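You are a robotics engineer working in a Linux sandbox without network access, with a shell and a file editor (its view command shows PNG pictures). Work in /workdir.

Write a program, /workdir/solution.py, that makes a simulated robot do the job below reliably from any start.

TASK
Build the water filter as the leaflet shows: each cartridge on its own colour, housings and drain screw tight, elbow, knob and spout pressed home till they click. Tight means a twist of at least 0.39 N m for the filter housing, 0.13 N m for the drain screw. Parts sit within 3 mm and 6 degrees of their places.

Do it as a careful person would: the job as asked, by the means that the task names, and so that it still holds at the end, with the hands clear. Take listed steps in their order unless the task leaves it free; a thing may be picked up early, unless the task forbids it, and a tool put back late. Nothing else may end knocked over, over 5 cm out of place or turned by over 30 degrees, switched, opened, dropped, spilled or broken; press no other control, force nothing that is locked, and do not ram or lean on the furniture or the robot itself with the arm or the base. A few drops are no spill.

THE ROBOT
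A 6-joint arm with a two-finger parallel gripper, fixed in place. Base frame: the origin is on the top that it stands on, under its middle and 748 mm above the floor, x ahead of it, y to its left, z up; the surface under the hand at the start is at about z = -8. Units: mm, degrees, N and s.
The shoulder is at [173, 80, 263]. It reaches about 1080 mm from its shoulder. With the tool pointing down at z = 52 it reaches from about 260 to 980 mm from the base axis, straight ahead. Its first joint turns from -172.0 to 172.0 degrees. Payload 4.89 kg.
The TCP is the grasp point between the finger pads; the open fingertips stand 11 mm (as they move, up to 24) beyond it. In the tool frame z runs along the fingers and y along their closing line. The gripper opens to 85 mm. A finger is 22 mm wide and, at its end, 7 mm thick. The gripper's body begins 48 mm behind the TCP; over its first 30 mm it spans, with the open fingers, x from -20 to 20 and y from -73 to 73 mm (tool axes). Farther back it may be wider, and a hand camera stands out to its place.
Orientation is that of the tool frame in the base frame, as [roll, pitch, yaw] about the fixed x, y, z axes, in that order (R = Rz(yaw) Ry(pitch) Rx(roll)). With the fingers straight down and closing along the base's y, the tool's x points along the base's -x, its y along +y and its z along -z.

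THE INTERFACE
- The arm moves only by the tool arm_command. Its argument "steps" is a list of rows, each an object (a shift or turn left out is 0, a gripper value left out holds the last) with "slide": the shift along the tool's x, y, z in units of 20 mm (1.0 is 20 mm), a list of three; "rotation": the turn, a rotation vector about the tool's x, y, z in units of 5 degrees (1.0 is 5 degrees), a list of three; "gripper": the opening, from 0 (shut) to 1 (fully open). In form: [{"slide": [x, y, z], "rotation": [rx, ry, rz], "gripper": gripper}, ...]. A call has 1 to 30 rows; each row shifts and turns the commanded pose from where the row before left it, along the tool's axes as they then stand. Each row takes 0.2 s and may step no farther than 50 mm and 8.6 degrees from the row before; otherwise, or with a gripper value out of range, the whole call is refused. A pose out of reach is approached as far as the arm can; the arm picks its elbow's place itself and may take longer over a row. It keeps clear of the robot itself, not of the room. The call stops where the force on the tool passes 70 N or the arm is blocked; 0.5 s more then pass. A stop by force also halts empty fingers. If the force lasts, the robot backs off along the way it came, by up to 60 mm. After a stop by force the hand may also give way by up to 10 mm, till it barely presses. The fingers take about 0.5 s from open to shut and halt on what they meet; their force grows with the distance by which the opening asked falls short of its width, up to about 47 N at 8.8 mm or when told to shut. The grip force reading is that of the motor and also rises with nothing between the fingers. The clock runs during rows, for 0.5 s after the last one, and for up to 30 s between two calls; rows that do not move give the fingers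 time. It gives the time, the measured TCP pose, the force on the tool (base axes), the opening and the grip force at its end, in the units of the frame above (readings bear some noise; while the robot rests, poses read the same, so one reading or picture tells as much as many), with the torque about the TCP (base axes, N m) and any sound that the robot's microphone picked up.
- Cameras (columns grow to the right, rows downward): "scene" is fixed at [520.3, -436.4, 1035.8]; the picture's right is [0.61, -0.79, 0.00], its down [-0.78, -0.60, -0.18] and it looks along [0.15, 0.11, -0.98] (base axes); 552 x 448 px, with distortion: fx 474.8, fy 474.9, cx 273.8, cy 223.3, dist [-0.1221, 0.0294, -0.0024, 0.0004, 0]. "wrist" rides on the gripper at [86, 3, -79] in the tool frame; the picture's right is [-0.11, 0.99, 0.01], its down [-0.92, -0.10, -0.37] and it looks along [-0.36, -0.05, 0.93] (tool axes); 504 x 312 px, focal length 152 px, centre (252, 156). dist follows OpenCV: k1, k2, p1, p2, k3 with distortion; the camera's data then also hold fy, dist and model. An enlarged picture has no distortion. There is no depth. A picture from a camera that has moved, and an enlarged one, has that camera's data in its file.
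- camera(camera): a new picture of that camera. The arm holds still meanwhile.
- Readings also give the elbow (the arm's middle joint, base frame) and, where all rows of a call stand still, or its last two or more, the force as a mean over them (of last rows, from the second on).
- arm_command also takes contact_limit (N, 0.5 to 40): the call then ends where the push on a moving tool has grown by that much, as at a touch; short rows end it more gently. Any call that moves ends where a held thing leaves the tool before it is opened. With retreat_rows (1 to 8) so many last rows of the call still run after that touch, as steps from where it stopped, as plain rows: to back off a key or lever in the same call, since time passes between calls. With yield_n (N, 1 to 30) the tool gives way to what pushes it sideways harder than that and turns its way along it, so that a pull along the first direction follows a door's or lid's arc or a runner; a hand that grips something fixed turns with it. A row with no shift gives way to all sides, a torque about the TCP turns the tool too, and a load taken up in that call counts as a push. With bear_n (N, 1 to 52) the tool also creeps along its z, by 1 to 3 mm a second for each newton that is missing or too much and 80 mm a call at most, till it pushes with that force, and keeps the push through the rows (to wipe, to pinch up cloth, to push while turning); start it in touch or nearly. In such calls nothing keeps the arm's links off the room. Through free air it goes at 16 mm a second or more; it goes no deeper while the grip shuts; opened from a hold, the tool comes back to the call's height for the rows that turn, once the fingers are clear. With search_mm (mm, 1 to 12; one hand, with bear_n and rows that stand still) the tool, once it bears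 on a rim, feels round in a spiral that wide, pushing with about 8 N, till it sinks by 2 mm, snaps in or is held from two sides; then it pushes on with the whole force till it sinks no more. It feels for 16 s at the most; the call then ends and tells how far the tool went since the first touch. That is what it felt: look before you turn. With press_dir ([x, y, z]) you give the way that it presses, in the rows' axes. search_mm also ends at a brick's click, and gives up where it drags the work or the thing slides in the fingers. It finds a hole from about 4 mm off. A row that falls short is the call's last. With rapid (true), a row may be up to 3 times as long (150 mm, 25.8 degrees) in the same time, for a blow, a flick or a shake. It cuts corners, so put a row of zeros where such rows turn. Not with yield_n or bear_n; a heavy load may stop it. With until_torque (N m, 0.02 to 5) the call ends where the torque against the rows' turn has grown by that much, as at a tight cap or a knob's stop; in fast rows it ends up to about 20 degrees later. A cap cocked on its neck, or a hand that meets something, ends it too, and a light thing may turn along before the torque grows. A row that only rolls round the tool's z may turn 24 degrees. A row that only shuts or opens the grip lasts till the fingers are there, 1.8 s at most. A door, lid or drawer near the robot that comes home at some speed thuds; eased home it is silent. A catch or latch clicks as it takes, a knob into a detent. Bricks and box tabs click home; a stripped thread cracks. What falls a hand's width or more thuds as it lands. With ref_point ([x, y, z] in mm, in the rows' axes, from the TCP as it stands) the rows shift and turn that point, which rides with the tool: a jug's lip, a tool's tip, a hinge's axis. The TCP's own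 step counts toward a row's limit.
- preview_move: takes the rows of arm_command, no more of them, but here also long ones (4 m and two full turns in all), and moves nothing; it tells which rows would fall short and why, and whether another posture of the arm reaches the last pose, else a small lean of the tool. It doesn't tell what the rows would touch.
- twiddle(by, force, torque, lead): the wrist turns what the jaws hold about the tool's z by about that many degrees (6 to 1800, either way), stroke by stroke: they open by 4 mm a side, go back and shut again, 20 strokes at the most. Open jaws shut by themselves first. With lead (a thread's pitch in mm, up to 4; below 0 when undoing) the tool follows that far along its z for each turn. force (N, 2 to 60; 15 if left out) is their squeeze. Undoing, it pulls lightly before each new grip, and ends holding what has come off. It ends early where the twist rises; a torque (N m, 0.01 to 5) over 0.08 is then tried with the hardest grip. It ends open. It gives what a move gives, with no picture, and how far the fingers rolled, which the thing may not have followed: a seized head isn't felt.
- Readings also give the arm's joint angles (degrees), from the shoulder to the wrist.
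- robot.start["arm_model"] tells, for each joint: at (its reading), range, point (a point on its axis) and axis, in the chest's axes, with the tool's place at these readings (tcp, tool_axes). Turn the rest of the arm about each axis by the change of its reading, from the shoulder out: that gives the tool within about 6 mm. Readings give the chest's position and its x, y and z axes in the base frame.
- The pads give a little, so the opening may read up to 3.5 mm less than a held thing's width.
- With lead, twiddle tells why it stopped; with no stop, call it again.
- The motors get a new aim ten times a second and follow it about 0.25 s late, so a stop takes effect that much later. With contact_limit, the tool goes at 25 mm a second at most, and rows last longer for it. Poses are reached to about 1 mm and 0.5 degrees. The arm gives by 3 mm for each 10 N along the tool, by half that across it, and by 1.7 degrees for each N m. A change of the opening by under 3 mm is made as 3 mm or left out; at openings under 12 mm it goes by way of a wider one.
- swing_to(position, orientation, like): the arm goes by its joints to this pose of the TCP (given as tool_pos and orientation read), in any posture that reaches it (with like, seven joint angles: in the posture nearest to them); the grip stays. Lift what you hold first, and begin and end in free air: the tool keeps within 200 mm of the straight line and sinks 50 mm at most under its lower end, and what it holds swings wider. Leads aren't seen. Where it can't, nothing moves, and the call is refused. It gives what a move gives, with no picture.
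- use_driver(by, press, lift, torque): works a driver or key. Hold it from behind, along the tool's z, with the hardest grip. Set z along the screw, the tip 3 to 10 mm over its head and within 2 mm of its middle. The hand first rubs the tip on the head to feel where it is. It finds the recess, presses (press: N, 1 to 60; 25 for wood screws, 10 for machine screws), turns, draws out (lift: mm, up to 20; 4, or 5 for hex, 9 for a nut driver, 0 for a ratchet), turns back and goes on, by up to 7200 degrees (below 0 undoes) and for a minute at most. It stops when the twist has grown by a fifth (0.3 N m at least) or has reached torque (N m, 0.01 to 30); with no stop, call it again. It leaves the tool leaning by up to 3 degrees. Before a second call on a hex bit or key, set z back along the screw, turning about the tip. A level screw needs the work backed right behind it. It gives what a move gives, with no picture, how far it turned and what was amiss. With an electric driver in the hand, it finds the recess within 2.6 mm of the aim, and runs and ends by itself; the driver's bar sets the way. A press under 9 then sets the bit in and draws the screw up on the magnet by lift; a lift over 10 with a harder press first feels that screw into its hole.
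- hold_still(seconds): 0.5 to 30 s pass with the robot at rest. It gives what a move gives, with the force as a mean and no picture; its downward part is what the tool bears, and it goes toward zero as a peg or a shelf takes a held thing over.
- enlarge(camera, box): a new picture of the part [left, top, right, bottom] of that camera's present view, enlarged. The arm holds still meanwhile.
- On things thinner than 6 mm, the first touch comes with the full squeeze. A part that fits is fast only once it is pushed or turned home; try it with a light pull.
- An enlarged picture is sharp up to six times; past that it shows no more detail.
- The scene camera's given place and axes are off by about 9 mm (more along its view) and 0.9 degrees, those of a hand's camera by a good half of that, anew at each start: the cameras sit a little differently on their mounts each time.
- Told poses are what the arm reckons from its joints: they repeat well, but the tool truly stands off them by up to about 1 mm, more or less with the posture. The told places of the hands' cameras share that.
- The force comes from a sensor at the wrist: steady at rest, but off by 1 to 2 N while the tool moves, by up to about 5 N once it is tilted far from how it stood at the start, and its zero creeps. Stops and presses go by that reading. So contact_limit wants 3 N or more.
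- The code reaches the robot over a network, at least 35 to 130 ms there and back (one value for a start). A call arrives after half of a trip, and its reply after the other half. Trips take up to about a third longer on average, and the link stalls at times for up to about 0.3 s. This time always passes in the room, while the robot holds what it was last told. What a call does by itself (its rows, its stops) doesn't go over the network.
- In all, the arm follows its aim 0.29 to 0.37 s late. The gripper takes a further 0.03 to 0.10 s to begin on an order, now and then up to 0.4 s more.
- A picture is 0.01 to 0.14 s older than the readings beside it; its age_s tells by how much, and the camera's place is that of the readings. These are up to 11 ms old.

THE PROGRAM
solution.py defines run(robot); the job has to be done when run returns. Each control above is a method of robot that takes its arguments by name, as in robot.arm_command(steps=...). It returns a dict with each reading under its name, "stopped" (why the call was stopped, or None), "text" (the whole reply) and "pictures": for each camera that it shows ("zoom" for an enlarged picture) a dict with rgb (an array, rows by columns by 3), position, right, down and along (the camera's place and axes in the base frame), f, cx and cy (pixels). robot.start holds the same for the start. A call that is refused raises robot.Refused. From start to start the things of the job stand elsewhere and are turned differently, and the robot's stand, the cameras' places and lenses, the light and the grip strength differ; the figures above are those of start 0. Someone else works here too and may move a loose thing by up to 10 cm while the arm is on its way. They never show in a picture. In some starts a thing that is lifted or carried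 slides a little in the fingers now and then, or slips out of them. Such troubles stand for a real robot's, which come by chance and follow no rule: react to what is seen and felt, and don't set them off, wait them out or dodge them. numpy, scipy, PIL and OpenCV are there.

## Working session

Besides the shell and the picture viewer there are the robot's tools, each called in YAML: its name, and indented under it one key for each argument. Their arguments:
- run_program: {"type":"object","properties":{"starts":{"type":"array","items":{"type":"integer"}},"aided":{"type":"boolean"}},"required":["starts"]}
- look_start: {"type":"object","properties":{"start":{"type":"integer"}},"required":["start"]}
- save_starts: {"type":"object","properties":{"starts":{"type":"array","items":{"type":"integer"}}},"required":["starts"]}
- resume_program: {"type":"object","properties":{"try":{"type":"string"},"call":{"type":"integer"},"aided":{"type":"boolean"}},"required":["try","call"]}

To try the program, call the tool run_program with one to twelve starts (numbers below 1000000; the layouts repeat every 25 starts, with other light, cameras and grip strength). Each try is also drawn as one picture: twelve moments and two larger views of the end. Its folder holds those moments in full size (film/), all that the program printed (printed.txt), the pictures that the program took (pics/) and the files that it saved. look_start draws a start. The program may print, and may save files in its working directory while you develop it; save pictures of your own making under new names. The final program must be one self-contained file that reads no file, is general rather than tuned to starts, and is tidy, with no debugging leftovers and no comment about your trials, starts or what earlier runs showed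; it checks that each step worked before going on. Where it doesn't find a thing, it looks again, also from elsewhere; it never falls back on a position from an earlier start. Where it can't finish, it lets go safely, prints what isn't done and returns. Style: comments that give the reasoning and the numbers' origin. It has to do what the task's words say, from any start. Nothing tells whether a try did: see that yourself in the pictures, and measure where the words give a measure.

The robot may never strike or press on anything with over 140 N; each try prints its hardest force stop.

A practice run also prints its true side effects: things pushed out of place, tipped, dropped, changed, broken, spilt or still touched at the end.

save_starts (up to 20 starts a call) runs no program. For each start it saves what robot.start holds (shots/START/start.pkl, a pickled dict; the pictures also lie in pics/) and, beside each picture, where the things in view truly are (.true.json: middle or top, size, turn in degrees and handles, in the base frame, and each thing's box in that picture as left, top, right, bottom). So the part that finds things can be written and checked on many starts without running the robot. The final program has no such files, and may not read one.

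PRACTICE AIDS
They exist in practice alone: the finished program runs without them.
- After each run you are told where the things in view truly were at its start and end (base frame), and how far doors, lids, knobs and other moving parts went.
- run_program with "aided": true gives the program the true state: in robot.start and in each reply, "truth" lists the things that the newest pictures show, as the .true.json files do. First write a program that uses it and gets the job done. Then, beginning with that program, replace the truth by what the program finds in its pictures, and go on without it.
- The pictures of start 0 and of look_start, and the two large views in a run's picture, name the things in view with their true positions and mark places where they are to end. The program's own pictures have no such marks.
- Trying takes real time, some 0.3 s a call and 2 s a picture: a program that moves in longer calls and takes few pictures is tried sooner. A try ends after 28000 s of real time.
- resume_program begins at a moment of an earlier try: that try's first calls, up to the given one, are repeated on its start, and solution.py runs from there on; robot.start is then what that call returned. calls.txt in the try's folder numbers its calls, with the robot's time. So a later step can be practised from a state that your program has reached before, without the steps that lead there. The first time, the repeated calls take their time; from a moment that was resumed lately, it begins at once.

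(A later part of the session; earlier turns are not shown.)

```bash
cd /workdir && cat src/i_job.py; cat exp/dev.py exp/drop.py exp/show.sh
```

```text
# --------------------------------------------------------------------------------------------------
# The job.
# --------------------------------------------------------------------------------------------------

# The leaflet's steps 6 to 8: each fitting, its port, and its heading on the base.
FITTINGS = [(SCREW, PORTS[1], 0), (ELBOW, PORTS[0], 180), (KNOB, PORTS[2], 0), (SPOUT, PORTS[3], -90)]
# For each thread its pitch, and the twist to leave it at: well over the 0.39 and 0.13 N m asked.
THREADS = {HOUSING: (3.0, 0.5), SCREW: (1.75, 0.26)}
PUSH_FITS = (ELBOW, KNOB, SPOUT)


class Fitter(Scout):
    """Takes the parts to the base one by one and makes them fast."""

    def come_down(self, way):
        """Follow the way to its last pose, slowly enough to stop at a touch."""
        arm, goal = self.arm, way[-1]
        arm.unloaded()
        if arm.follow(way[:-1] + [goal.shifted(8 * unit(way[-2].p - goal.p))], contact_limit=8):
            arm.trim()
            arm.follow([goal], step=3, contact_limit=6)
        if arm.stopped and dist(arm.pose.p, goal.p) > 3:
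            raise Blocked('something is in the way')

    def reach_for(self, part, tool, opening):
        """Bring the hand to a pose at the part, following the part if it is a little off."""
        planner, planned = self.planner, part.pose
        way = planner.way_out(tool, opening, Obstacles(self.bench.obstacles()), planner.hover(part, planned))[1]
        self.travel(way[-1])
        if (self.sight_base() if part.seated else self.glance(part)) is False:
            raise Trouble('it is not where it was')
        if part.seated and part.kind in (SCREW, ELBOW, KNOB):
            self.glance(part, (1, 1, 0.3, 0.1, 0.1, 3))
        motion = part.pose @ planned.inverse()
        if abs(planned.z[2]) > 0.9 and part.kind.period < 360:
            motion = Pose(part.middle - planned @ part.shape.middle)
        if dist(motion @ tool.p, tool.p) > 6:
            raise Trouble('it has shifted')
        part.failed_grasps.append(tool)
        self.arm.grip(opening)
        self.come_down([motion @ pose for pose in way[::-1]])
        part.failed_grasps.pop()

    def take_hold(self, part, grasp):
        """Grip the part, and see how it sits in the jaws."""
        arm, bench, kind = self.arm, self.bench, part.kind
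        flip = part.pose.inverse() @ grasp.tool @ grasp.hold
        self.reach_for(part, grasp.tool, grasp.opening)
        arm.grip(0)
        note('  gripped', arm.opening, '%.1f' % grasp.width, arm.force, arm.squeeze)  # DEV
        part.pose = part.pose @ flip
        # Level jaws don't tilt what stands straight, nor a round part that lies flat.
        steep = abs(part.pose.z[2])
        lean = 0.7 if steep > 0.999 and kind is not SPOUT or steep < 0.04 and kind.period < 360 else 3
        slide = 0.8 if part.seated else 3
        # The pads give by up to 3.5 mm. While the part still rests on something its height is
        # known, so one view places it.
        if abs(arm.opening - grasp.width) > 3.5 or (
                self.glance(part, (slide, slide, 0.4, lean, lean, 8), 0.28) is False and not part.seated):
            part.failed_grasps.append(grasp.tool)
            arm.grip(grasp.opening - RELEASE)
            raise Trouble('the jaws missed it')
        bench.held, bench.hold = part, arm.pose.inverse() @ part.pose

    def lift(self, by):
        """Lift the held part free. No part weighs over 2 N, so a harder pull means that it is caught."""
        arm, part, start = self.arm, self.bench.held, self.arm.pose
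        arm.shift(by * UP, contact_limit=6 if self.has_entered(part) else 12)
        self.keep_track()
        # The rack is loose and weighs only 4 N, but it hangs far to one side.
        laden = part.kind in (TUBE, SPOUT) and arm.force[2] < arm.zero - 2.2 and dist(arm.torque, arm.zero_torque) > 0.14
        note('  weight %.1f %.2f' % (arm.zero - arm.force[2], dist(arm.torque, arm.zero_torque)))  # DEV
        if laden:
            arm.follow([start], step=3, contact_limit=12)
        if laden or arm.stopped and dist(arm.pose.p, start.p) < by - LIFT / 2:
            note('  lift', arm.pose.p - start.p, arm.force, arm.stopped)  # DEV
            part.stuck = part.kind in THREADS and self.has_entered(part)
            part.failed_grasps.append(start)
            arm.bear(1)
            self.keep_track()
            self.bench.held = None
            raise Trouble("it doesn't come up")

    def carry(self, *poses, **options):
        """Move the held part straight through the poses. False if that was stopped."""
        done = self.arm.follow([pose @ self.bench.hold.inverse() for pose in poses], **options)
        self.keep_track()
        return done

    def insert(self, part, goal):
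        """Carry the held part over its seat and lower it into it, to the goal pose."""
        arm, bench, planner = self.arm, self.bench, self.planner
        on_base, depth = bench.base.inverse() @ goal, part.scale * (part.kind.entry - part.kind.rest)
        for _ in range(4):
            above = (bench.base @ on_base).shifted((depth + LIFT) * UP) @ bench.hold.inverse()
            self.travel(above)
            self.sight_hold()
            if not self.sight_seat(part):
                continue
            goal = bench.base @ on_base
            tool = goal @ bench.hold.inverse()
            if planner.least_gap(tool, planner.body(arm.opening + RELEASE), Obstacles(bench.obstacles(part))) < -2.5:
                raise Trouble('held like this, it leaves the hand no room')
            if dist(tool.p[:2], above.p[:2]) < 10 and tool.angle_to(above) < 5:
                if self.lower(part, goal, depth):
                    return
                # Where it has jammed on the part under it, that may have come up with it.
                if part.under and not self.locate(part.under):
                    raise Trouble('the part under it has come out')
        raise Trouble("it won't go into its seat")

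    def lower(self, part, goal, depth):
        """Lower the held part to the goal, feeling for the way where it catches. False if it stays caught."""
        arm, kind = self.arm, part.kind
        # A push fit stops short: at a knock it would click home, whichever way it faces.
        end = 1 if kind in PUSH_FITS else -kind.slack - 1
        # A housing that rests on the rim of its boss sinks when it is let go, or when it is turned.
        near_enough = kind.slack * (2 if kind is HOUSING else 1)

        def left():
            self.keep_track()
            return part.pose.p[2] - goal.p[2]

        for height in (12, 7, 3):
            arm.trim()
            if not self.carry(goal.shifted((depth + height) * UP), contact_limit=6):
                break
        note('  over', part.pose.p - goal.p, arm.zero)  # DEV
        for _ in range(3):
            # At 10 mm/s the arm's lag adds only some 10 N to a touch; down a tube it may go faster.
            for height, step in [(depth - 5, 2), (12, 5)] * int(depth > 20) + [(end, 2)]:
                if height < left() and not arm.shift((height - left()) * UP, step=step, contact_limit=4):
                    break
            caught = left()
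            note('  down', part.pose.p - goal.p, arm.force, arm.stopped and arm.stopped[:40])  # DEV
            if caught < 2.5 or kind is RING:
                break
            if kind not in PUSH_FITS:
                arm.bear(7)
                arm.bear(1)
                note('  searched', part.pose.p - goal.p, arm.force)  # DEV
            if left() < near_enough or left() > caught - 2 and not self.feel_round():
                break
        if left() < near_enough:
            return True
        self.lift(depth + LIFT - left())
        return False

    def feel_round(self):
        """Slide the held part in widening circles over the edge that it has caught on. True if it sinks."""
        arm, caught = self.arm, self.arm.pose.p[2]
        # Only the arm's spring pushes, with 13 N, so the part can't shoot home when it slips in.
        low = arm.aim.shifted((caught - arm.aim.p[2] - 4) * UP)
        for offset in np.concatenate([1.5 * ring * spokes(4 * ring + 1) for ring in range(5)]):
            arm.follow([low.shifted(offset)], step=2)
            if arm.pose.p[2] < caught - 2:
                break
        note('    wriggled', offset, arm.pose.p - low.p, arm.force)  # DEV
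        arm.shift((arm.pose.p - arm.aim.p) * UP)
        return arm.pose.p[2] < caught - 1.5

    def set_down(self, goal):
        """Carry the held part to a pose on the table and lower it till it touches."""
        part = self.bench.held
        self.travel(goal.shifted(LIFT * UP) @ self.bench.hold.inverse())
        self.sight_hold()
        self.arm.trim()
        self.carry(goal.shifted(10 * UP), goal.shifted(-8 * UP), step=2, contact_limit=4)
        part.pose = part.pose.shifted((goal.p - part.pose.p) * UP)

    def let_go(self, part, opening):
        """Open the jaws that far and take the hand up and away from the part."""
        arm, planner = self.arm, self.planner
        opening = min(opening, FULL_OPENING)
        arm.grip(opening)
        arm.unloaded()
        self.bench.held = None
        height = planner.hover(part, part.pose) if part.pose else CLUTTER
        cost, way = planner.way_out(arm.pose, opening, Obstacles(self.bench.obstacles()), height)
        note('  slow way out') if cost == np.inf else 0  # DEV
        arm.follow(way[1:] + [FULL_OPENING], **({'contact_limit': 12} if cost == np.inf else {}))

    def transfer(self, part, move):
        """Make one move with the part, into its seat or aside."""
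        note('  plan az %.0f tilt %.0f -> az %.0f tilt %.0f cost %.0f %.0f' % (heading(move.grasp.tool.y) + 90, np.degrees(np.arcsin(move.grasp.tool.x[2])), heading((move.goal @ move.grasp.hold.inverse()).y) + 90, np.degrees(np.arcsin((move.goal @ move.grasp.hold.inverse()).x[2])), move.grasp.cost, move.cost), move.goal.p)  # DEV
        self.take_hold(part, move.grasp)
        if part.kind is SPOUT and part.pose.z[2] > 0.98:
            # It leans in its hole; drawn out askew, it would wedge there and take the rack along.
            self.arm.unloaded()
            self.carry(part.pose.turned(swing_onto(part.pose.z, UP)))
        self.lift(LIFT)
        if self.over_seat(part, move.goal):
            self.insert(part, move.goal)
        else:
            self.set_down(move.goal)
        self.let_go(part, self.arm.opening + RELEASE)

    def over_seat(self, part, pose, within=10):
        return part.at is not None and pose is not None and dist(pose.p[:2], self.bench.seat(part, 0).p[:2]) < within

    def has_entered(self, part):
        return self.over_seat(part, part.pose, 30) and part.pose.p[2] < self.bench.seat(part, part.kind.entry).p[2] + 5

    def locate(self, part):
        """See where the part is, and whether that is in its seat and the right way round."""
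        bench, kind = self.bench, part.kind

        def settle():
            height = kind.home if part.fast or kind is RING else kind.rest
            part.pose = Pose(bench.on_base(part.at, height), turn(UP * heading(part.pose.x)))

        expected = self.over_seat(part, part.pose, 30) and abs(part.pose.z[2]) > 0.8
        if expected:
            settle()
        # From one side, a ring that hangs askew differs little from one that lies flat and shows all its outline.
        if not (expected and self.glance(part, SEATED, 0.85 if kind is RING else SURE) and self.sits(part)):
            if expected:
                # Work on the part may have dragged the base.
                self.sight_base()
                settle()
            if part.fast or part.stuck:
                self.inspect(part)
            else:
                part.seated = False
                self.find(part)
        part.seated = part.fast or part.stuck or part.at is not None and self.sits(part)
        if part.seated:
            part.proud = part.middle[2] - (bench.seat(part, kind.home) @ part.shape.middle)[2]
            note('  proud %.1f' % part.proud)  # DEV
            if kind is not RING:
                settle()
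        return part.seated

    def sits(self, part):
        kind, seat = part.kind, self.bench.seat(part, part.kind.home if part.fast else part.kind.rest)
        off = seat.local(part.middle) - part.shape.middle
        lean = angle_between(part.pose.z * np.sign(part.pose.z[2]) if kind.two_ended else part.pose.z, UP)
        yaw = heading(seat.R.T @ part.pose.x) if kind.period == 360 else 0
        note('  sits', off, 'lean %.1f yaw %.1f' % (lean, yaw))  # DEV
        if kind is RING:
            return np.hypot(*off[:2]) < 5 and lean < 30
        foot = off if kind.two_ended else seat.local(part.pose.p)
        # The spout is set upright and turned true when it is pressed home.
        true = lean < 10 and abs(yaw) < 20 if kind is SPOUT else lean < 6 and abs(yaw) < 3.5
        return np.hypot(*foot[:2]) < 3 and off[2] < kind.slack and true

    def tamp(self, part):
        """Push a ring that hangs on its boss down, with a fingertip on either side of the boss."""
        arm, bench = self.arm, self.bench
        opening = 2 * BOSS_RADIUS * bench.scale + 2.5
        tips = bench.on_base(part.at, PLATE_TOP + 5)
        poses = self.planner.rolls(tips + tip_length(opening) * UP, opening, Obstacles(bench.obstacles(part)))
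        # The jaws close along the ring's slope, so that one finger meets its highest point.
        tool = max(poses, key=lambda pose: abs(pose.y @ unit(part.pose.z * (1, 1, 0))) - pose.angle_to(arm.pose) / 900)
        self.reach_for(part, tool.shifted(28 * UP), opening)
        arm.shift(-30 * UP, step=3, contact_limit=8)
        note('  tamped', arm.pose.p - tool.p, arm.force)  # DEV
        arm.shift(3 * UP)
        self.let_go(part, opening + 3)

    def screw_down(self, part):
        """Turn the part down its thread stroke by stroke, and tighten it."""
        arm, bench, kind = self.arm, self.bench, part.kind
        pitch, twist = THREADS[kind]
        _, height, width, _ = kind.grips[0]
        width, opening = width * part.scale, width * part.scale + 8
        lowest = bench.on_base(part.at, kind.home + height - GRIP_DEPTH) + tip_length(width) * UP
        poses = self.planner.rolls(lowest, opening, Obstacles(bench.obstacles(part)))
        stroke = 5 * (len(poses) - 1)
        note('  stroke', stroke)  # DEV
        if stroke < 15:
            raise Trouble('no room to turn it')
        self.reach_for(part, poses[0].shifted(part.scale * (kind.rest - kind.home) * UP), opening)
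        first, idle = arm.q[5], arm.torque[2]

        def regrip(closed):
            arm.unloaded()
            back = arm.screwing(first - arm.q[5])[:-1] + [Pose(arm.pose.p, poses[0].R)] * 2
            arm.follow([opening] + back + [closed], swing=22)

        # A light grip slips at the thread's end, before the base turns or the thread strips.
        light, needed, turned = width - 1.8, 360 * part.scale * (kind.rest - kind.home) / pitch, 0.0
        arm.grip(light)
        for _ in range(int(2 * needed / stroke) + 3):
            advance = min(pitch * stroke / 360, arm.pose.p[2] - lowest[2])
            if kind is HOUSING and turned + stroke > 0.7 * needed:
                # Near the end the hand goes slowly, and leans with 5 N so that the base doesn't turn along.
                arm.shift(-(advance + 1.5) * UP)
                arm.follow(arm.screwing(stroke) + [arm.screwing(stroke, -1.5)[-1]], swing=5, until_torque=twist / 3)
            else:
                arm.follow(arm.screwing(stroke, advance), swing=15, until_torque=twist / 3)
            turned += arm.q[5] - first
            note('  turned %.0f' % turned, arm.pose.p - lowest, arm.force, arm.torque[2], arm.opening, arm.squeeze, arm.stopped and arm.stopped[:40]) if kind is HOUSING or arm.stopped or turned % 360 < stroke else 0  # DEV
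            if arm.stopped or arm.torque[2] > idle + twist / 3:
                regrip(0)
                part.fast = self.tighten(idle + twist, min(0.7 * stroke, 40), 16 * (kind is HOUSING))
                if part.fast:
                    break
            regrip(light)
        self.let_go(part, opening)

    def tighten(self, twist, room, weight):
        """Turn on in small steps till the twist, read between them, is that high."""
        arm = self.arm
        # Leaning on the part holds the base against the twist; the arm gives 3 mm for 10 N.
        lean = 0.3 * weight * UP
        arm.shift(-lean)
        for _ in range(int(room / 2)):
            arm.follow(arm.screwing(2))
            note('    twist', arm.q[5], arm.torque[2], arm.force)  # DEV
            if arm.torque[2] > twist:
                return True
        arm.shift(lean)
        return False

    def press_home(self, part):
        """Press the part down till it clicks: the spout by its pipe, the others with the shut fingertips."""
        arm, planner, others = self.arm, self.planner, self.bench.obstacles(part)
        if part.kind is SPOUT:
            grasp = next(planner.picks(part, part.pose, planner.grasps(part, part.pose, SPOUT.grips[:1]), others), None)
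            if grasp is None:
                raise Trouble('no way to grip it')
            self.take_hold(part, grasp)
            # Its hook's weight makes it lean in its port.
            arm.unloaded()
            self.carry(self.bench.seat(part, SPOUT.rest))
        else:
            poses = planner.rolls(part.pose @ ((2 * part.shape.middle[2] + tip_length(0)) * UP), 0, Obstacles(others))
            self.reach_for(part, poses[len(poses) // 2].shifted(5 * UP), 0)
            arm.shift(-10 * UP, step=2, contact_limit=4)
        # A push fit takes up to 49 N; the last pushes add to the 52 N that bearing gives at most.
        start = arm.pose
        for force in (10, 25, 40, 52, 52, None, None, None):
            if force:
                arm.bear(force)
            else:
                arm.shift(-1.5 * UP)
            note('  press', force, arm.pose.p, arm.force, arm.heard)  # DEV
            part.fast = 'snap' in arm.heard or 'click' in arm.heard
            if part.fast or dist(arm.pose.p, start.p) > 10:
                break
        arm.bear(1)
        self.let_go(part, arm.opening + STRADDLE * (part.kind is SPOUT))

    def recover(self, part, trouble):
        """Free the hand, and see how things stand now."""
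        arm, bench = self.arm, self.bench
        arm.rest()
        if bench.held and arm.opening > 2 and not self.has_entered(part):
            goal = self.planner.way_to_unload(part, Grasp(arm.pose, arm.pose @ bench.hold, arm.opening, 0))
            if goal:
                self.set_down(goal)
            else:
                self.carry(part.pose.shifted(-400 * UP), contact_limit=4)
        if arm.opening < FULL_OPENING - 3 or isinstance(trouble, Blocked):
            self.let_go(part, arm.opening + RELEASE)
        if isinstance(trouble, Blocked):
            near = [other for other in bench.parts if other is not part and other.pose and not other.seated
                    and dist(other.middle[:2], arm.pose.p[:2]) < 200]
            self.sight_base()
            for other in near:
                self.find(other)
        self.locate(part)

    def work_on(self, part, step):
        """Repeat the step, which tells when there is no more to do, and get over any trouble. False if it fails."""
        trouble, troubles = None, []
        for _ in range(14):
            try:
                if trouble or not part.pose:
                    self.recover(part, trouble)
                    trouble = None
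                if step(part):
                    return True
                self.locate(part)
            except Trouble as new:
                print(f'{part.kind.name}: {new}')
                trouble = new
                troubles.append(str(new))
                if troubles.count(str(new)) == 3 and part.pose and not self.has_entered(part):
                    part.doubted = part.middle
                if troubles.count(str(new)) == 5:
                    break
        return False

    def install(self, part):
        kind = part.kind
        if part.under and not part.under.seated:
            if not self.work_on(part.under, self.install):
                raise Trouble('the part under it is missing')
        elif not part.seated:
            self.arm.heard = ''
            self.transfer(part, self.planner.next_move(part))
        elif kind in THREADS and not part.fast:
            self.screw_down(part)
        elif kind in PUSH_FITS and not part.fast:
            self.press_home(part)
        elif kind is RING and part.proud > 1.5:
            self.tamp(part)
        else:
            return part.proud < min(kind.slack, 5)
        return False

    def move_clear(self, part):
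        moves = self.planner.moves_aside(part) if self.planner.hemmed_in(part) else []
        if moves:
            self.transfer(part, moves[0])
        return not moves

    def steps(self):
        """The leaflet's steps: each kind of part, its place on the base and its heading there."""
        bench = self.bench
        # The hand mostly comes from the robot's side, so the farthest boss is served first.
        order = np.argsort([-np.linalg.norm(bench.on_base(at, 0)) for at in BOSSES])
        return [(row[boss], BOSSES[boss], 0) for row in ([RING] * 3, [TUBE] * 3, bench.discs, [HOUSING] * 3)
                for boss in order] + FITTINGS

    def build(self):
        """Take the steps in their order. Gives the names of the parts that are left."""
        bench, steps, topmost = self.bench, self.steps(), {}
        for number, (kind, at, facing) in enumerate(steps):
            loose = [part for part in bench.parts if part.at is None]
            # While only the rings are on, the hand still gets at what lies close by the base.
            for part in loose if number == 3 else ():
                if part.kind not in (TUBE, SPOUT):
                    self.work_on(part, self.move_clear)
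            part = min((part for part in loose if part.kind is kind), key=self.planner.pick_cost)
            part.at, part.facing, part.under = at, facing, topmost.get(tuple(at))
            topmost[tuple(at)] = part
            note('PART', number, part.kind.name, part.at[0])  # DEV
            if not self.work_on(part, self.install):
                return [kind.name for kind, _, _ in steps[number:]]
        return []

    def stand_back(self):
        """Set down what may still be held, and take the open hand well clear."""
        arm, part = self.arm, self.bench.held
        arm.unloaded()
        if part:
            arm.shift(-400 * UP, contact_limit=4)
            part.pose = arm.pose @ self.bench.hold
            self.let_go(part, arm.opening + RELEASE)
        bearing = heading(arm.pose.p)
        try:
            self.travel(Pose(520 * level(bearing) + OVERVIEW_HEIGHT * UP, tool_axes(bearing + 180)))
        except Trouble as trouble:
            print(f'The hand stays where it is: {trouble}')


def run(robot):
    fitter = Fitter(robot)
    try:
        fitter.survey()
        left = fitter.build()
        print('Not done: ' + ', '.join(left) if left else 'The water filter is built.')
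    except Trouble as trouble:
        print(f'Nothing is done: {trouble}')
    fitter.stand_back()
import time as _time, traceback as _tb, pickle as _pk, sys as _sys
np.set_printoptions(precision=1, suppress=True, linewidth=200)
_S = dict(t=0.0, truth=[], calls=0)
_N = open('notes.txt', 'w'); _print = print
def note(*a): _print('%.0f #%d' % (_S['t'], _S['calls']), *a, file=_N, flush=True)
def print(*a): note('PRINT', *a); _print(*[str(x)[:90] for x in a], flush=True)
class _Robot:
    def __init__(s, r): s.r, s.start, s.Refused = r, r.start, r.Refused
    def __getattr__(s, name):
        def call(**k):
            r = getattr(s.r, name)(**k); _S['calls'] += 1
            _S['t'] = r.get('time', _S['t'])
            if r.get('truth'): _S['truth'] = r['truth'] + _S['truth'][:30]
            if r.get('heard'): note('    HEARD', r['heard'])
            if r.get('stopped') and not any(w in k for w in ('contact_limit', 'until_torque')): note('    STOP', r['stopped'][:150])
            return r
        return call
_NAMES = {'white cartridge': 'sediment', 'black cartridge': 'carbon', 'orange cartridge': 'resin', 'knob': 'flow knob', 'base': 'filter base'}
def _true(part, pose=None):
    pose = pose or part.pose
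    pts = pose @ part.shape.skin; mid = pose @ part.shape.middle
    T = [t for t in _S['truth'] if _NAMES.get(part.kind.name, part.kind.name) in t['name']]
    if not T: return ''
    t = min(T, key=lambda t: round(dist(t['centre'], mid) / 30))
    return 'TRUE%s tilt %s' % (np.array(t['centre']) - mid, t['tilt'])
def _final(f, robot):
    "judge the end state from the truth (aided only)"
    T = robot.camera(camera='scene').get('truth') or []
    T += robot.camera(camera='wrist').get('truth') or []
    B = [t for t in T if t['name'] == 'filter base']
    for t in T if B else ():
        off = turn(-UP * B[0]['yaw']) @ (np.array(t['centre']) - B[0]['centre']) / f.bench.scale + 21 * UP
        if np.hypot(*off[:2]) < 140: note('FINAL', t['name'], off, 'turn %.0f' % wrap(t['yaw'] - B[0]['yaw']), 'tilt', t.get('tilt'))
_run = run
def run(robot):
    log = []; old = Camera.tiles
    def tiles(s, low, high, zoom):
        _S['truth'] = []; first = _S['calls'] + 1
        sh = old(s, low, high, zoom); sh.number = len(log)
        log.append((sh.image.shape[0] // 312, sh.image.shape[1] // 504, s.arm.pose.p, s.arm.pose.R, s.arm.opening)); return sh
    Camera.tiles = tiles
    me = []; init = Fitter.__init__
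    def _init(s, r): init(s, r); me.append(s)
    Fitter.__init__ = _init
    states = []
    def spy(name):
        f = getattr(Fitter, name)
        def g(s, *a, **k):
            b = s.bench; P = lambda p: p and (p.p, p.R); B = lambda x: x and (x.pose.p, x.pose.R, x.half)
            conv = lambda v: ('part', b.parts.index(v)) if v in b.parts else ('pose', P(v)) if isinstance(v, Pose) else ('shots', [x.number for x in v]) if isinstance(v, list) and v and isinstance(v[0], Shot) else ('v', v if type(v) in (int, float, tuple, str) else None)
            states.append(dict(name=name, call=_S['calls'], shot=len(log), args=[conv(v) for v in a], base=P(b.base), scale=b.scale, table=b.table, white=b.white, walls=[B(x) for x in b.walls], centre=b.centre, rack=B(b.rack), ridge=B(b.ridge), boards=[B(x) for x in b.boards],
                               parts=[(p.kind.name, P(p.pose), p.at, p.facing, p.seated, p.fast) for p in b.parts], tool=P(s.arm.pose), held=b.held and b.parts.index(b.held), hold=P(b.hold), q=s.arm.q, opening=s.arm.opening))
            return f(s, *a, **k)
        setattr(Fitter, name, g)
    for name in ('transfer', 'match', 'sight_hold', 'sight_base', 'install', 'find', 'screw_down', 'press_home'): spy(name)
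    try: _run(_Robot(robot)); _final(me[0], robot)
    except Exception: _tb.print_exc(file=_sys.stdout); raise
    finally:
        s = me[0]; note('END cpu %.0f' % _time.process_time())
        _pk.dump(dict(log=log, states=states, lens=(s.camera.lens.p, s.camera.lens.R), cal=(s.bench.base.p, s.bench.base.R, s.bench.scale, s.camera.correction)), open('log.pkl', 'wb'))
# dev only: fault injection to exercise the recovery code
_D = dict(armed=False, rng=None)
_cmd = Arm.command
def _command(s, rows, **o):
    if _D['armed'] and not o and len(rows) > 6:
        _D['armed'] = False; k = int(_D['rng'].integers(0, len(rows) - 2))
        note('DROP at row', k, 'of', len(rows))
        rows = [dict(r) for r in rows[:k + 3]]; rows[k]['gripper'] = min((s.opening + 12) / 85, 1)
        _cmd(s, rows); _cmd(s, [{}, {'gripper': 0}, {}]); s.stopped = 'the held thing left the tool'
        return
    _cmd(s, rows, **o)
Arm.command = _command
_ins = Fitter.insert
def _insert(s, part, goal):
    if _D['rng'] is None: _D['rng'] = np.random.default_rng(int(abs(s.bench.base.p[0]) * 1000))
    if not hasattr(part, 'dropped'):
        part.dropped = _D['armed'] = _D['rng'].random() < (0.45 if part.kind.entry != PORT_TOP else 0.9)
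    try: _ins(s, part, goal)
    finally: _D['armed'] = False
Fitter.insert = _insert
_inst = Fitter.install
def _install(s, part):
    if part.under and getattr(part.under, 'failed', False): part.under = None
    return True if part.seated and part.kind is not RING else _inst(s, part)
Fitter.install = _install
_work = Fitter.work_on
def _work_on(s, part, step):
    t = _S['t']; ok = _work(s, part, step)
    if step.__name__ != 'move_clear': note('RESULT', part.kind.name, 'dropped' if getattr(part, 'dropped', 0) else 'plain', 'OK' if ok else 'FAILED', '%.0fs' % (_S['t'] - t), _true(part) if part.pose else '')
    part.failed = not ok
    if not ok and s.bench.held: s.stand_back()
    return True
Fitter.work_on = _work_on
#!/bin/bash
# show.sh RUN PARTNUMBER : the notes of one part, short
awk -v p="PART $2 " 'index($0,p){f=1} f{print} f&&/RESULT/{exit} f&&/PART/&&!index($0,p){exit}' runs/$1/notes.txt | grep -v "${3:-sits\|guide\|base 0\|proud\|weight\|rival\|tried\|propped}" | sed 's/  */ /g; s/\(0\.[0-9][0-9]\)[0-9]\{6,\}/\1/; s/stopped in row.*//' | cut -c1-135
```

```bash
cd /workdir && grep -n "RESULT\|FINAL\|PART" runs/031_start242/notes.txt | cut -c1-150; ls runs/031_start242; df -h /workdir | tail -1; du -sh runs
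```

```text
17:40 #61 PART 0 seal ring -76.0
89:221 #163 RESULT seal ring dropped OK 181s 
90:221 #163 PART 1 seal ring 0.0
221:473 #321 RESULT seal ring dropped FAILED 252s TRUE[ 0.7 -0.  -0.4] tilt 23
222:473 #321 PART 2 seal ring 76.0
239:505 #340 RESULT seal ring plain OK 32s TRUE[ 1.   0.  -0.5] tilt 0
240:505 #520 PART 3 core tube -76.0
267:582 #548 RESULT core tube dropped OK 76s TRUE[ 42.8 -98.6 -71.2] tilt 90
268:582 #548 PART 4 core tube 0.0
307:707 #621 RESULT core tube dropped OK 125s TRUE[-0.3  0.2 -0.2] tilt 180
308:707 #621 PART 5 core tube 76.0
324:740 #643 RESULT core tube plain OK 33s TRUE[ 0.9 -0.4 -0.2] tilt 0
325:740 #643 PART 6 white cartridge -76.0
411:1055 #835 RESULT white cartridge dropped OK 315s TRUE[-0.1 -1.  -0.2] tilt 180
412:1055 #835 PART 7 black cartridge 0.0
427:1089 #857 RESULT black cartridge plain OK 34s TRUE[ 0.1  0.  -0.2] tilt 0
428:1089 #891 PART 8 orange cartridge 76.0
443:1143 #1028 RESULT orange cartridge plain OK 54s TRUE[ 0.   0.2 -0.2] tilt 0
444:1143 #1131 PART 9 housing -76.0
459:1228 #1408 RESULT housing plain OK 85s TRUE[ 0.6  0.2 -1.3] tilt 0
460:1228 #1421 PART 10 housing 0.0
501:1380 #1569 RESULT housing dropped OK 152s TRUE[ 1.  -0.   2.7] tilt 1
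502:1380 #1577 PART 11 housing 76.0
518:1450 #1770 RESULT housing plain OK 71s TRUE[-0.1  0.9 -1.3] tilt 0
519:1450 #1770 PART 12 drain screw -38.0
534:1483 #1789 RESULT drain screw plain OK 32s TRUE[0.3 0.4 1.9] tilt 0
535:1483 #1789 PART 13 elbow -100.0
594:1678 #1887 RESULT elbow dropped OK 196s TRUE[ 0.9 -0.5 -0.4] tilt 0
595:1678 #1887 PART 14 knob 38.0
639:1822 #1964 RESULT knob dropped OK 144s TRUE[ 0.1 -1.7 -1. ] tilt 0
640:1822 #1964 PART 15 spout 100.0
686:2035 #2080 RESULT spout dropped OK 213s 
688:2040 #2081 FINAL filter base [ 0.  0. 21.] turn 0 tilt 0
689:2040 #2081 FINAL seal ring [76.  23.1 28.7] turn -151 tilt 0
690:2040 #2081 FINAL sediment cartridge [-76.   23.1  78.6] turn -180 tilt 180
691:2040 #2081 FINAL seal ring [-74.7  23.1  28.7] turn -16 tilt 180
692:2040 #2081 FINAL core tube [76.  23.1 73.8] turn -80 tilt 0
693:2040 #2081 FINAL carbon cartridge [-0.  23.1 78.6] turn -165 tilt 0
694:2040 #2081 FINAL seal ring [-0.  23.1 28.7] turn -159 tilt 0
695:2040 #2081 FINAL core tube [-0.  23.1 73.8] turn 59 tilt 180
696:2040 #2081 FINAL resin cartridge [76.  23.1 78.6] turn -100 tilt 0
697:2040 #2081 FINAL filter housing [-76.   23.1  93. ] turn -1 tilt 0
698:2040 #2081 FINAL filter housing [-0.  23.1 93. ] turn -89 tilt 0
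699:2040 #2081 FINAL filter housing [76.  23.1 93. ] turn 1 tilt 0
700:2040 #2081 FINAL inlet elbow [-101.8  -33.9   46. ] turn -78 tilt 0
701:2040 #2081 FINAL drain screw [-38.  -40.7  47.9] turn 119 tilt 0
702:2040 #2081 FINAL flow knob [ 38.  -40.7  42.1] turn -43 tilt 0
703:2040 #2081 FINAL filter base [ 0.  0. 21.] turn 0 tilt 0
704:2040 #2081 FINAL seal ring [76.  23.1 28.7] turn -151 tilt 0
705:2040 #2081 FINAL sediment cartridge [-76.   23.1  78.6] turn -180 tilt 180
706:2040 #2081 FINAL seal ring [-74.7  23.1  28.7] turn -16 tilt 180
707:2040 #2081 FINAL core tube [76.  23.1 73.8] turn -80 tilt 0
708:2040 #2081 FINAL carbon cartridge [-0.  23.1 78.6] turn -165 tilt 0
709:2040 #2081 FINAL seal ring [-0.  23.1 28.7] turn -159 tilt 0
710:2040 #2081 FINAL core tube [-0.  23.1 73.8] turn 59 tilt 180
711:2040 #2081 FINAL resin cartridge [76.  23.1 78.6] turn -100 tilt 0
712:2040 #2081 FINAL filter housing [-76.   23.1  93. ] turn -1 tilt 0
713:2040 #2081 FINAL filter housing [-0.  23.1 93. ] turn -89 tilt 0
714:2040 #2081 FINAL filter housing [76.  23.1 93. ] turn 1 tilt 0
715:2040 #2081 FINAL inlet elbow [-101.8  -33.9   46. ] turn -78 tilt 0
716:2040 #2081 FINAL drain screw [-38.  -40.7  47.9] turn 119 tilt 0
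717:2040 #2081 FINAL flow knob [ 38.  -40.7  42.1] turn -43 tilt 0
calls.txt
film
film.png
log.pkl
notes.txt
pics
printed.txt
solution.py
/dev/vda        252G  5.1G   77G   7% /
3.7G	runs
```

```bash
cd /workdir && sed -n 240,267p runs/031_start242/notes.txt | cut -c1-170; echo; sed -n 535,594p runs/031_start242/notes.txt | cut -c1-170
```

```text
505 #520 PART 3 core tube -76.0
505 #520   plan az 135 tilt 0 -> az 135 tilt -0 cost 1 2 [ 634.  -333.3   21.7]
543 #522   match core tube 1 0.68 [0.5 0.3 0.1] 0.0 TRUE[ 0.1 -0.  -0. ] tilt 0
550 #526   gripped 12.8 12.7 [0.1 0.1 0.3] 45.9
550 #527   match core tube 1 0.59 [ 1.2 -0.6  0. ] 0.3 TRUE[-1.1  0.6  1. ] tilt 0
552 #528   weight 0.7 0.06
552 #528 DROP at row 11 of 19
556 #529     HEARD thud
558 #530 PRINT core tube: it has slipped out of the jaws
560 #532   slow way out
563 #534   match core tube 1 0.30 [ 0.1 -0.2  2.9] 0.3 TRUE[ 42.9 -98.5 -74.1] tilt 90
563 #535   base 0.80 [ 0.2 -0.  -0. ] 0.04 [ 597.  -259.2   -6. ]
568 #539   rival 0.28 0.41 [-2.8  0.2  0.4]
568 #539     tried 0.41 0.40 [-0.5 12.7  1.1] 13.199307916711785 True
568 #539   match core tube 2 0.41 [ 1.6 -2.6 -0.2] 7.0 TRUE[ 41.2 -96.  -71. ] tilt 90
568 #539   sits [-3.   0.7 -0.2] lean 7.0 yaw 0.0
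568 #539   plan az 141 tilt 0 -> az 135 tilt -7 cost 1 2 [ 634.2 -333.3   21.7]
574 #541   rival 0.20 0.30 [ 2.9 13.6 -0. ]
574 #541   match core tube 1 0.30 [ 3.3 13.4 -0. ] 0.5 TRUE[  37.9 -109.5  -71. ] tilt 90
574 #541 PRINT core tube: it is not where it was
576 #543   match core tube 1 0.21 [0.4 0.1 0.2] 0.6 TRUE[ 42.3 -98.8 -71.4] tilt 90
576 #544   base 0.77 [-0.1 -0.1 -0. ] 0.06 [ 596.9 -259.3   -6. ]
582 #548   rival 0.30 0.47 [ 0.2 -0.6 -0.9]
582 #548     tried 0.47 0.49 [-1.7  2.  -0.2] 2.1362945524092445 True
582 #548   match core tube 2 0.47 [ 0.   1.9 -0.6] 2.2 TRUE[  42.8 -100.5  -70.6] tilt 90
582 #548   sits [ 1.3 -1.3 -0.6] lean 2.2 yaw 0.0
582 #548   proud -0.6
582 #548 RESULT core tube dropped OK 76s TRUE[ 42.8 -98.6 -71.2] tilt 90

1483 #1789 PART 13 elbow -100.0
1483 #1789   plan az 177 tilt -20 -> az 120 tilt -20 cost 8 89 [ 393.5 -440.8    2.1]
1496 #1791   match elbow 1 0.75 [ 0.2  0.3 -0. ] 0.8 TRUE[ 0.1 -2.  -0.5] tilt 90
1506 #1795   gripped 30.4 29.7 [ 0.5 -0.1  2.5] 45.8
1506 #1796   match elbow 1 0.81 [ 0.3  2.3 -0. ] 0.9 TRUE[-0.3 -1.3  0.6] tilt 90
1508 #1797   weight 1.6 0.07
1514 #1799   in hand 0.82 0.86 aside 0.5 [-0.3 -0.3  0.5] [ 0.6 -0.3 -0.3] TRUE[-2.2 -0.3 -0.1] tilt 89 TRUE[-2.2  0.2  0.3] tilt 89
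1528 #1806   match elbow 2 0.77 [-0.6 -0.  -0.4] 0.6 TRUE[-1.1 -0.4 -0.1] tilt 90
1528 #1806   sits [-101.7 -324.6  -41.2] lean 89.4 yaw -103.9
1528 #1806   plan az 120 tilt 50 -> az 75 tilt -39 cost 12 54 [ 698.3 -305.1   24.9]
1533 #1808   match elbow 1 0.73 [-0.3 -0.2 -0. ] 0.2 TRUE[-0.8 -0.2 -0. ] tilt 90
1543 #1812   gripped 30.7 29.7 [-0.6  0.6  2.7] 45.4
1543 #1813   match elbow 1 0.72 [ 1.1  1.  -0. ] 0.1 TRUE[-1.  -0.2  0. ] tilt 90
1544 #1814   weight 0.7 0.08
1544 #1814 DROP at row 22 of 30
1550 #1815     HEARD thud
1552 #1816 PRINT elbow: it has slipped out of the jaws
1555 #1818   slow way out
1558 #1820   match elbow 1 0.18 [-0.1  0.5 -1.6] 0.2 TRUE[ -61.6 -139.3  -39.7] tilt 90
1558 #1821   base 0.51 [ 0.8  0.7 -0. ] 0.55 [ 597.3 -257.6   -6. ]
1565 #1825   rival 0.30 0.44 [0.1 1.7 0.1]
1565 #1825     tried 0.44 0.40 [ -2.8  -3.4 -10.9] 11.4849284196945 True
1565 #1825   match elbow 2 0.44 [ 1.3  5.3 -0.3] 10.0 TRUE[ -64.3 -145.8  -41.1] tilt 90
1565 #1825   sits [-13.1   1.3  -0.3] lean 10.0 yaw -140.7
1565 #1825   plan az 264 tilt 10 -> az 44 tilt -0 cost 5 16 [ 699.5 -303.4   24.9]
1577 #1828   rival 0.24 0.33 [ -2.5 -13.3  -0. ]
1577 #1828   match elbow 1 0.33 [ -2.2 -12.9  -0. ] 0.3 TRUE[ -62.  -132.9  -41.1] tilt 90
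1577 #1828 PRINT elbow: it is not where it was
1578 #1830   match elbow 1 0.33 [ 1.   0.  -1.2] 1.1 TRUE[ -64.  -140.2  -40.2] tilt 90
1578 #1831   base 0.45 [-0.5 -1.   0. ] 0.10 [ 596.8 -258.6   -6. ]
1583 #1835   match elbow 2 0.33 [-0.2  0.5 -0.4] 4.3 TRUE[ -62.2 -139.5  -40.9] tilt 90
1593 #1842   candidate elbow 0.51 [ 631.4 -442.1    1.5] 0.0003116015262855852
1601 #1846   match elbow 2 0.73 [ 0.3 -0.2  0.6] 0.4 TRUE[-0.7 -0.7 -1.1] tilt 90
1601 #1846   sits [  46.4 -144.1  -40.2] lean 90.2 yaw -105.0
1601 #1846   plan az 119 tilt 20 -> az 120 tilt 20 cost 8 54 [ 411.  -471.1    2.1]
1612 #1848   match elbow 1 0.69 [-0.1  0.1 -0.1] 0.0 TRUE[-0.5 -0.9 -1.1] tilt 90
1622 #1852   gripped 31.3 29.7 [-0.7  0.1  0.7] 45.6
1622 #1853   match elbow 1 0.75 [ 1.6  0.7 -0.1] 1.8 TRUE[-0.1 -1.5  0. ] tilt 91
1623 #1854   weight 1.8 0.08
1628 #1856   in hand 0.77 0.78 aside 0.1 [-0.3 -0.   0.5] [-0.1 -0.3  0. ] TRUE[-1.2 -1.  -0.2] tilt 91 TRUE[-1.3 -0.8  0.4] tilt 91
1640 #1863   rival 0.40 0.72 [-3.4 -2.2  1.3]
1640 #1863   match elbow 2 0.72 [-4.9 -2.6 -0.7] 1.3 TRUE[-0.2 -1.1  0.3] tilt 90
1640 #1863   sits [-106.1 -328.3  -41.6] lean 89.6 yaw -103.0
1640 #1864   plan az 121 tilt -40 -> az 230 tilt 50 cost 12 17 [ 699.  -304.6   24.9]
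1644 #1866   match elbow 1 0.87 [ 0.4  0.1 -0. ] 0.2 TRUE[-0.6 -1.3  0.3] tilt 90
1654 #1870   gripped 30.7 29.7 [-0.3 -1.9  1.8] 45.4
1654 #1871   match elbow 1 0.84 [ 2.1 -0.   0.3] 0.4 TRUE[-1.7 -0.3 -0. ] tilt 90
1656 #1872   weight 1.2 0.11
1665 #1875   in hand 0.84 0.85 aside 0.5 [0.4 0.1 0.2] [ 0.   0.2 -0. ] TRUE[ 1.4 -1.2  0.8] tilt 0 TRUE[ 1.7 -1.   0.6] tilt 0
1665 #1876   base 0.53 [0.2 0.3 0. ] 0.17 [ 597.  -258.3   -6. ]
1665 #1877   guide 0.74 [-0.3 -0.7  0. ]
1669 #1880   over [ 1.2 -0.2 11.7] 3.0
1671 #1881   down [ 0.4 -0.2  6.2] [-0.4 -3.9  2.6] stopped in row 6: the force on the tool 
1672 #1882     wriggled [0. 0. 0.] [ 0.4 -0.2  0.2] [-0.1 -4.1  2.7]
1674 #1884   down [ 0.5 -0.2  1.3] [ 0.2 -4.   2.9] False
1678 #1887   match elbow 1 0.89 [ 0.3  0.4 -0.8] 0.1 TRUE[ 0.8 -0.7  0.4] tilt 0
1678 #1887   sits [-0.1  0.5 -0.8] lean 0.1 yaw 3.4
1678 #1887   sits [-0.1  0.5 -0.8] lean 0.1 yaw 3.4
1678 #1887   proud 1.3
1678 #1887 RESULT elbow dropped OK 196s TRUE[ 0.9 -0.5 -0.4] tilt 0
```

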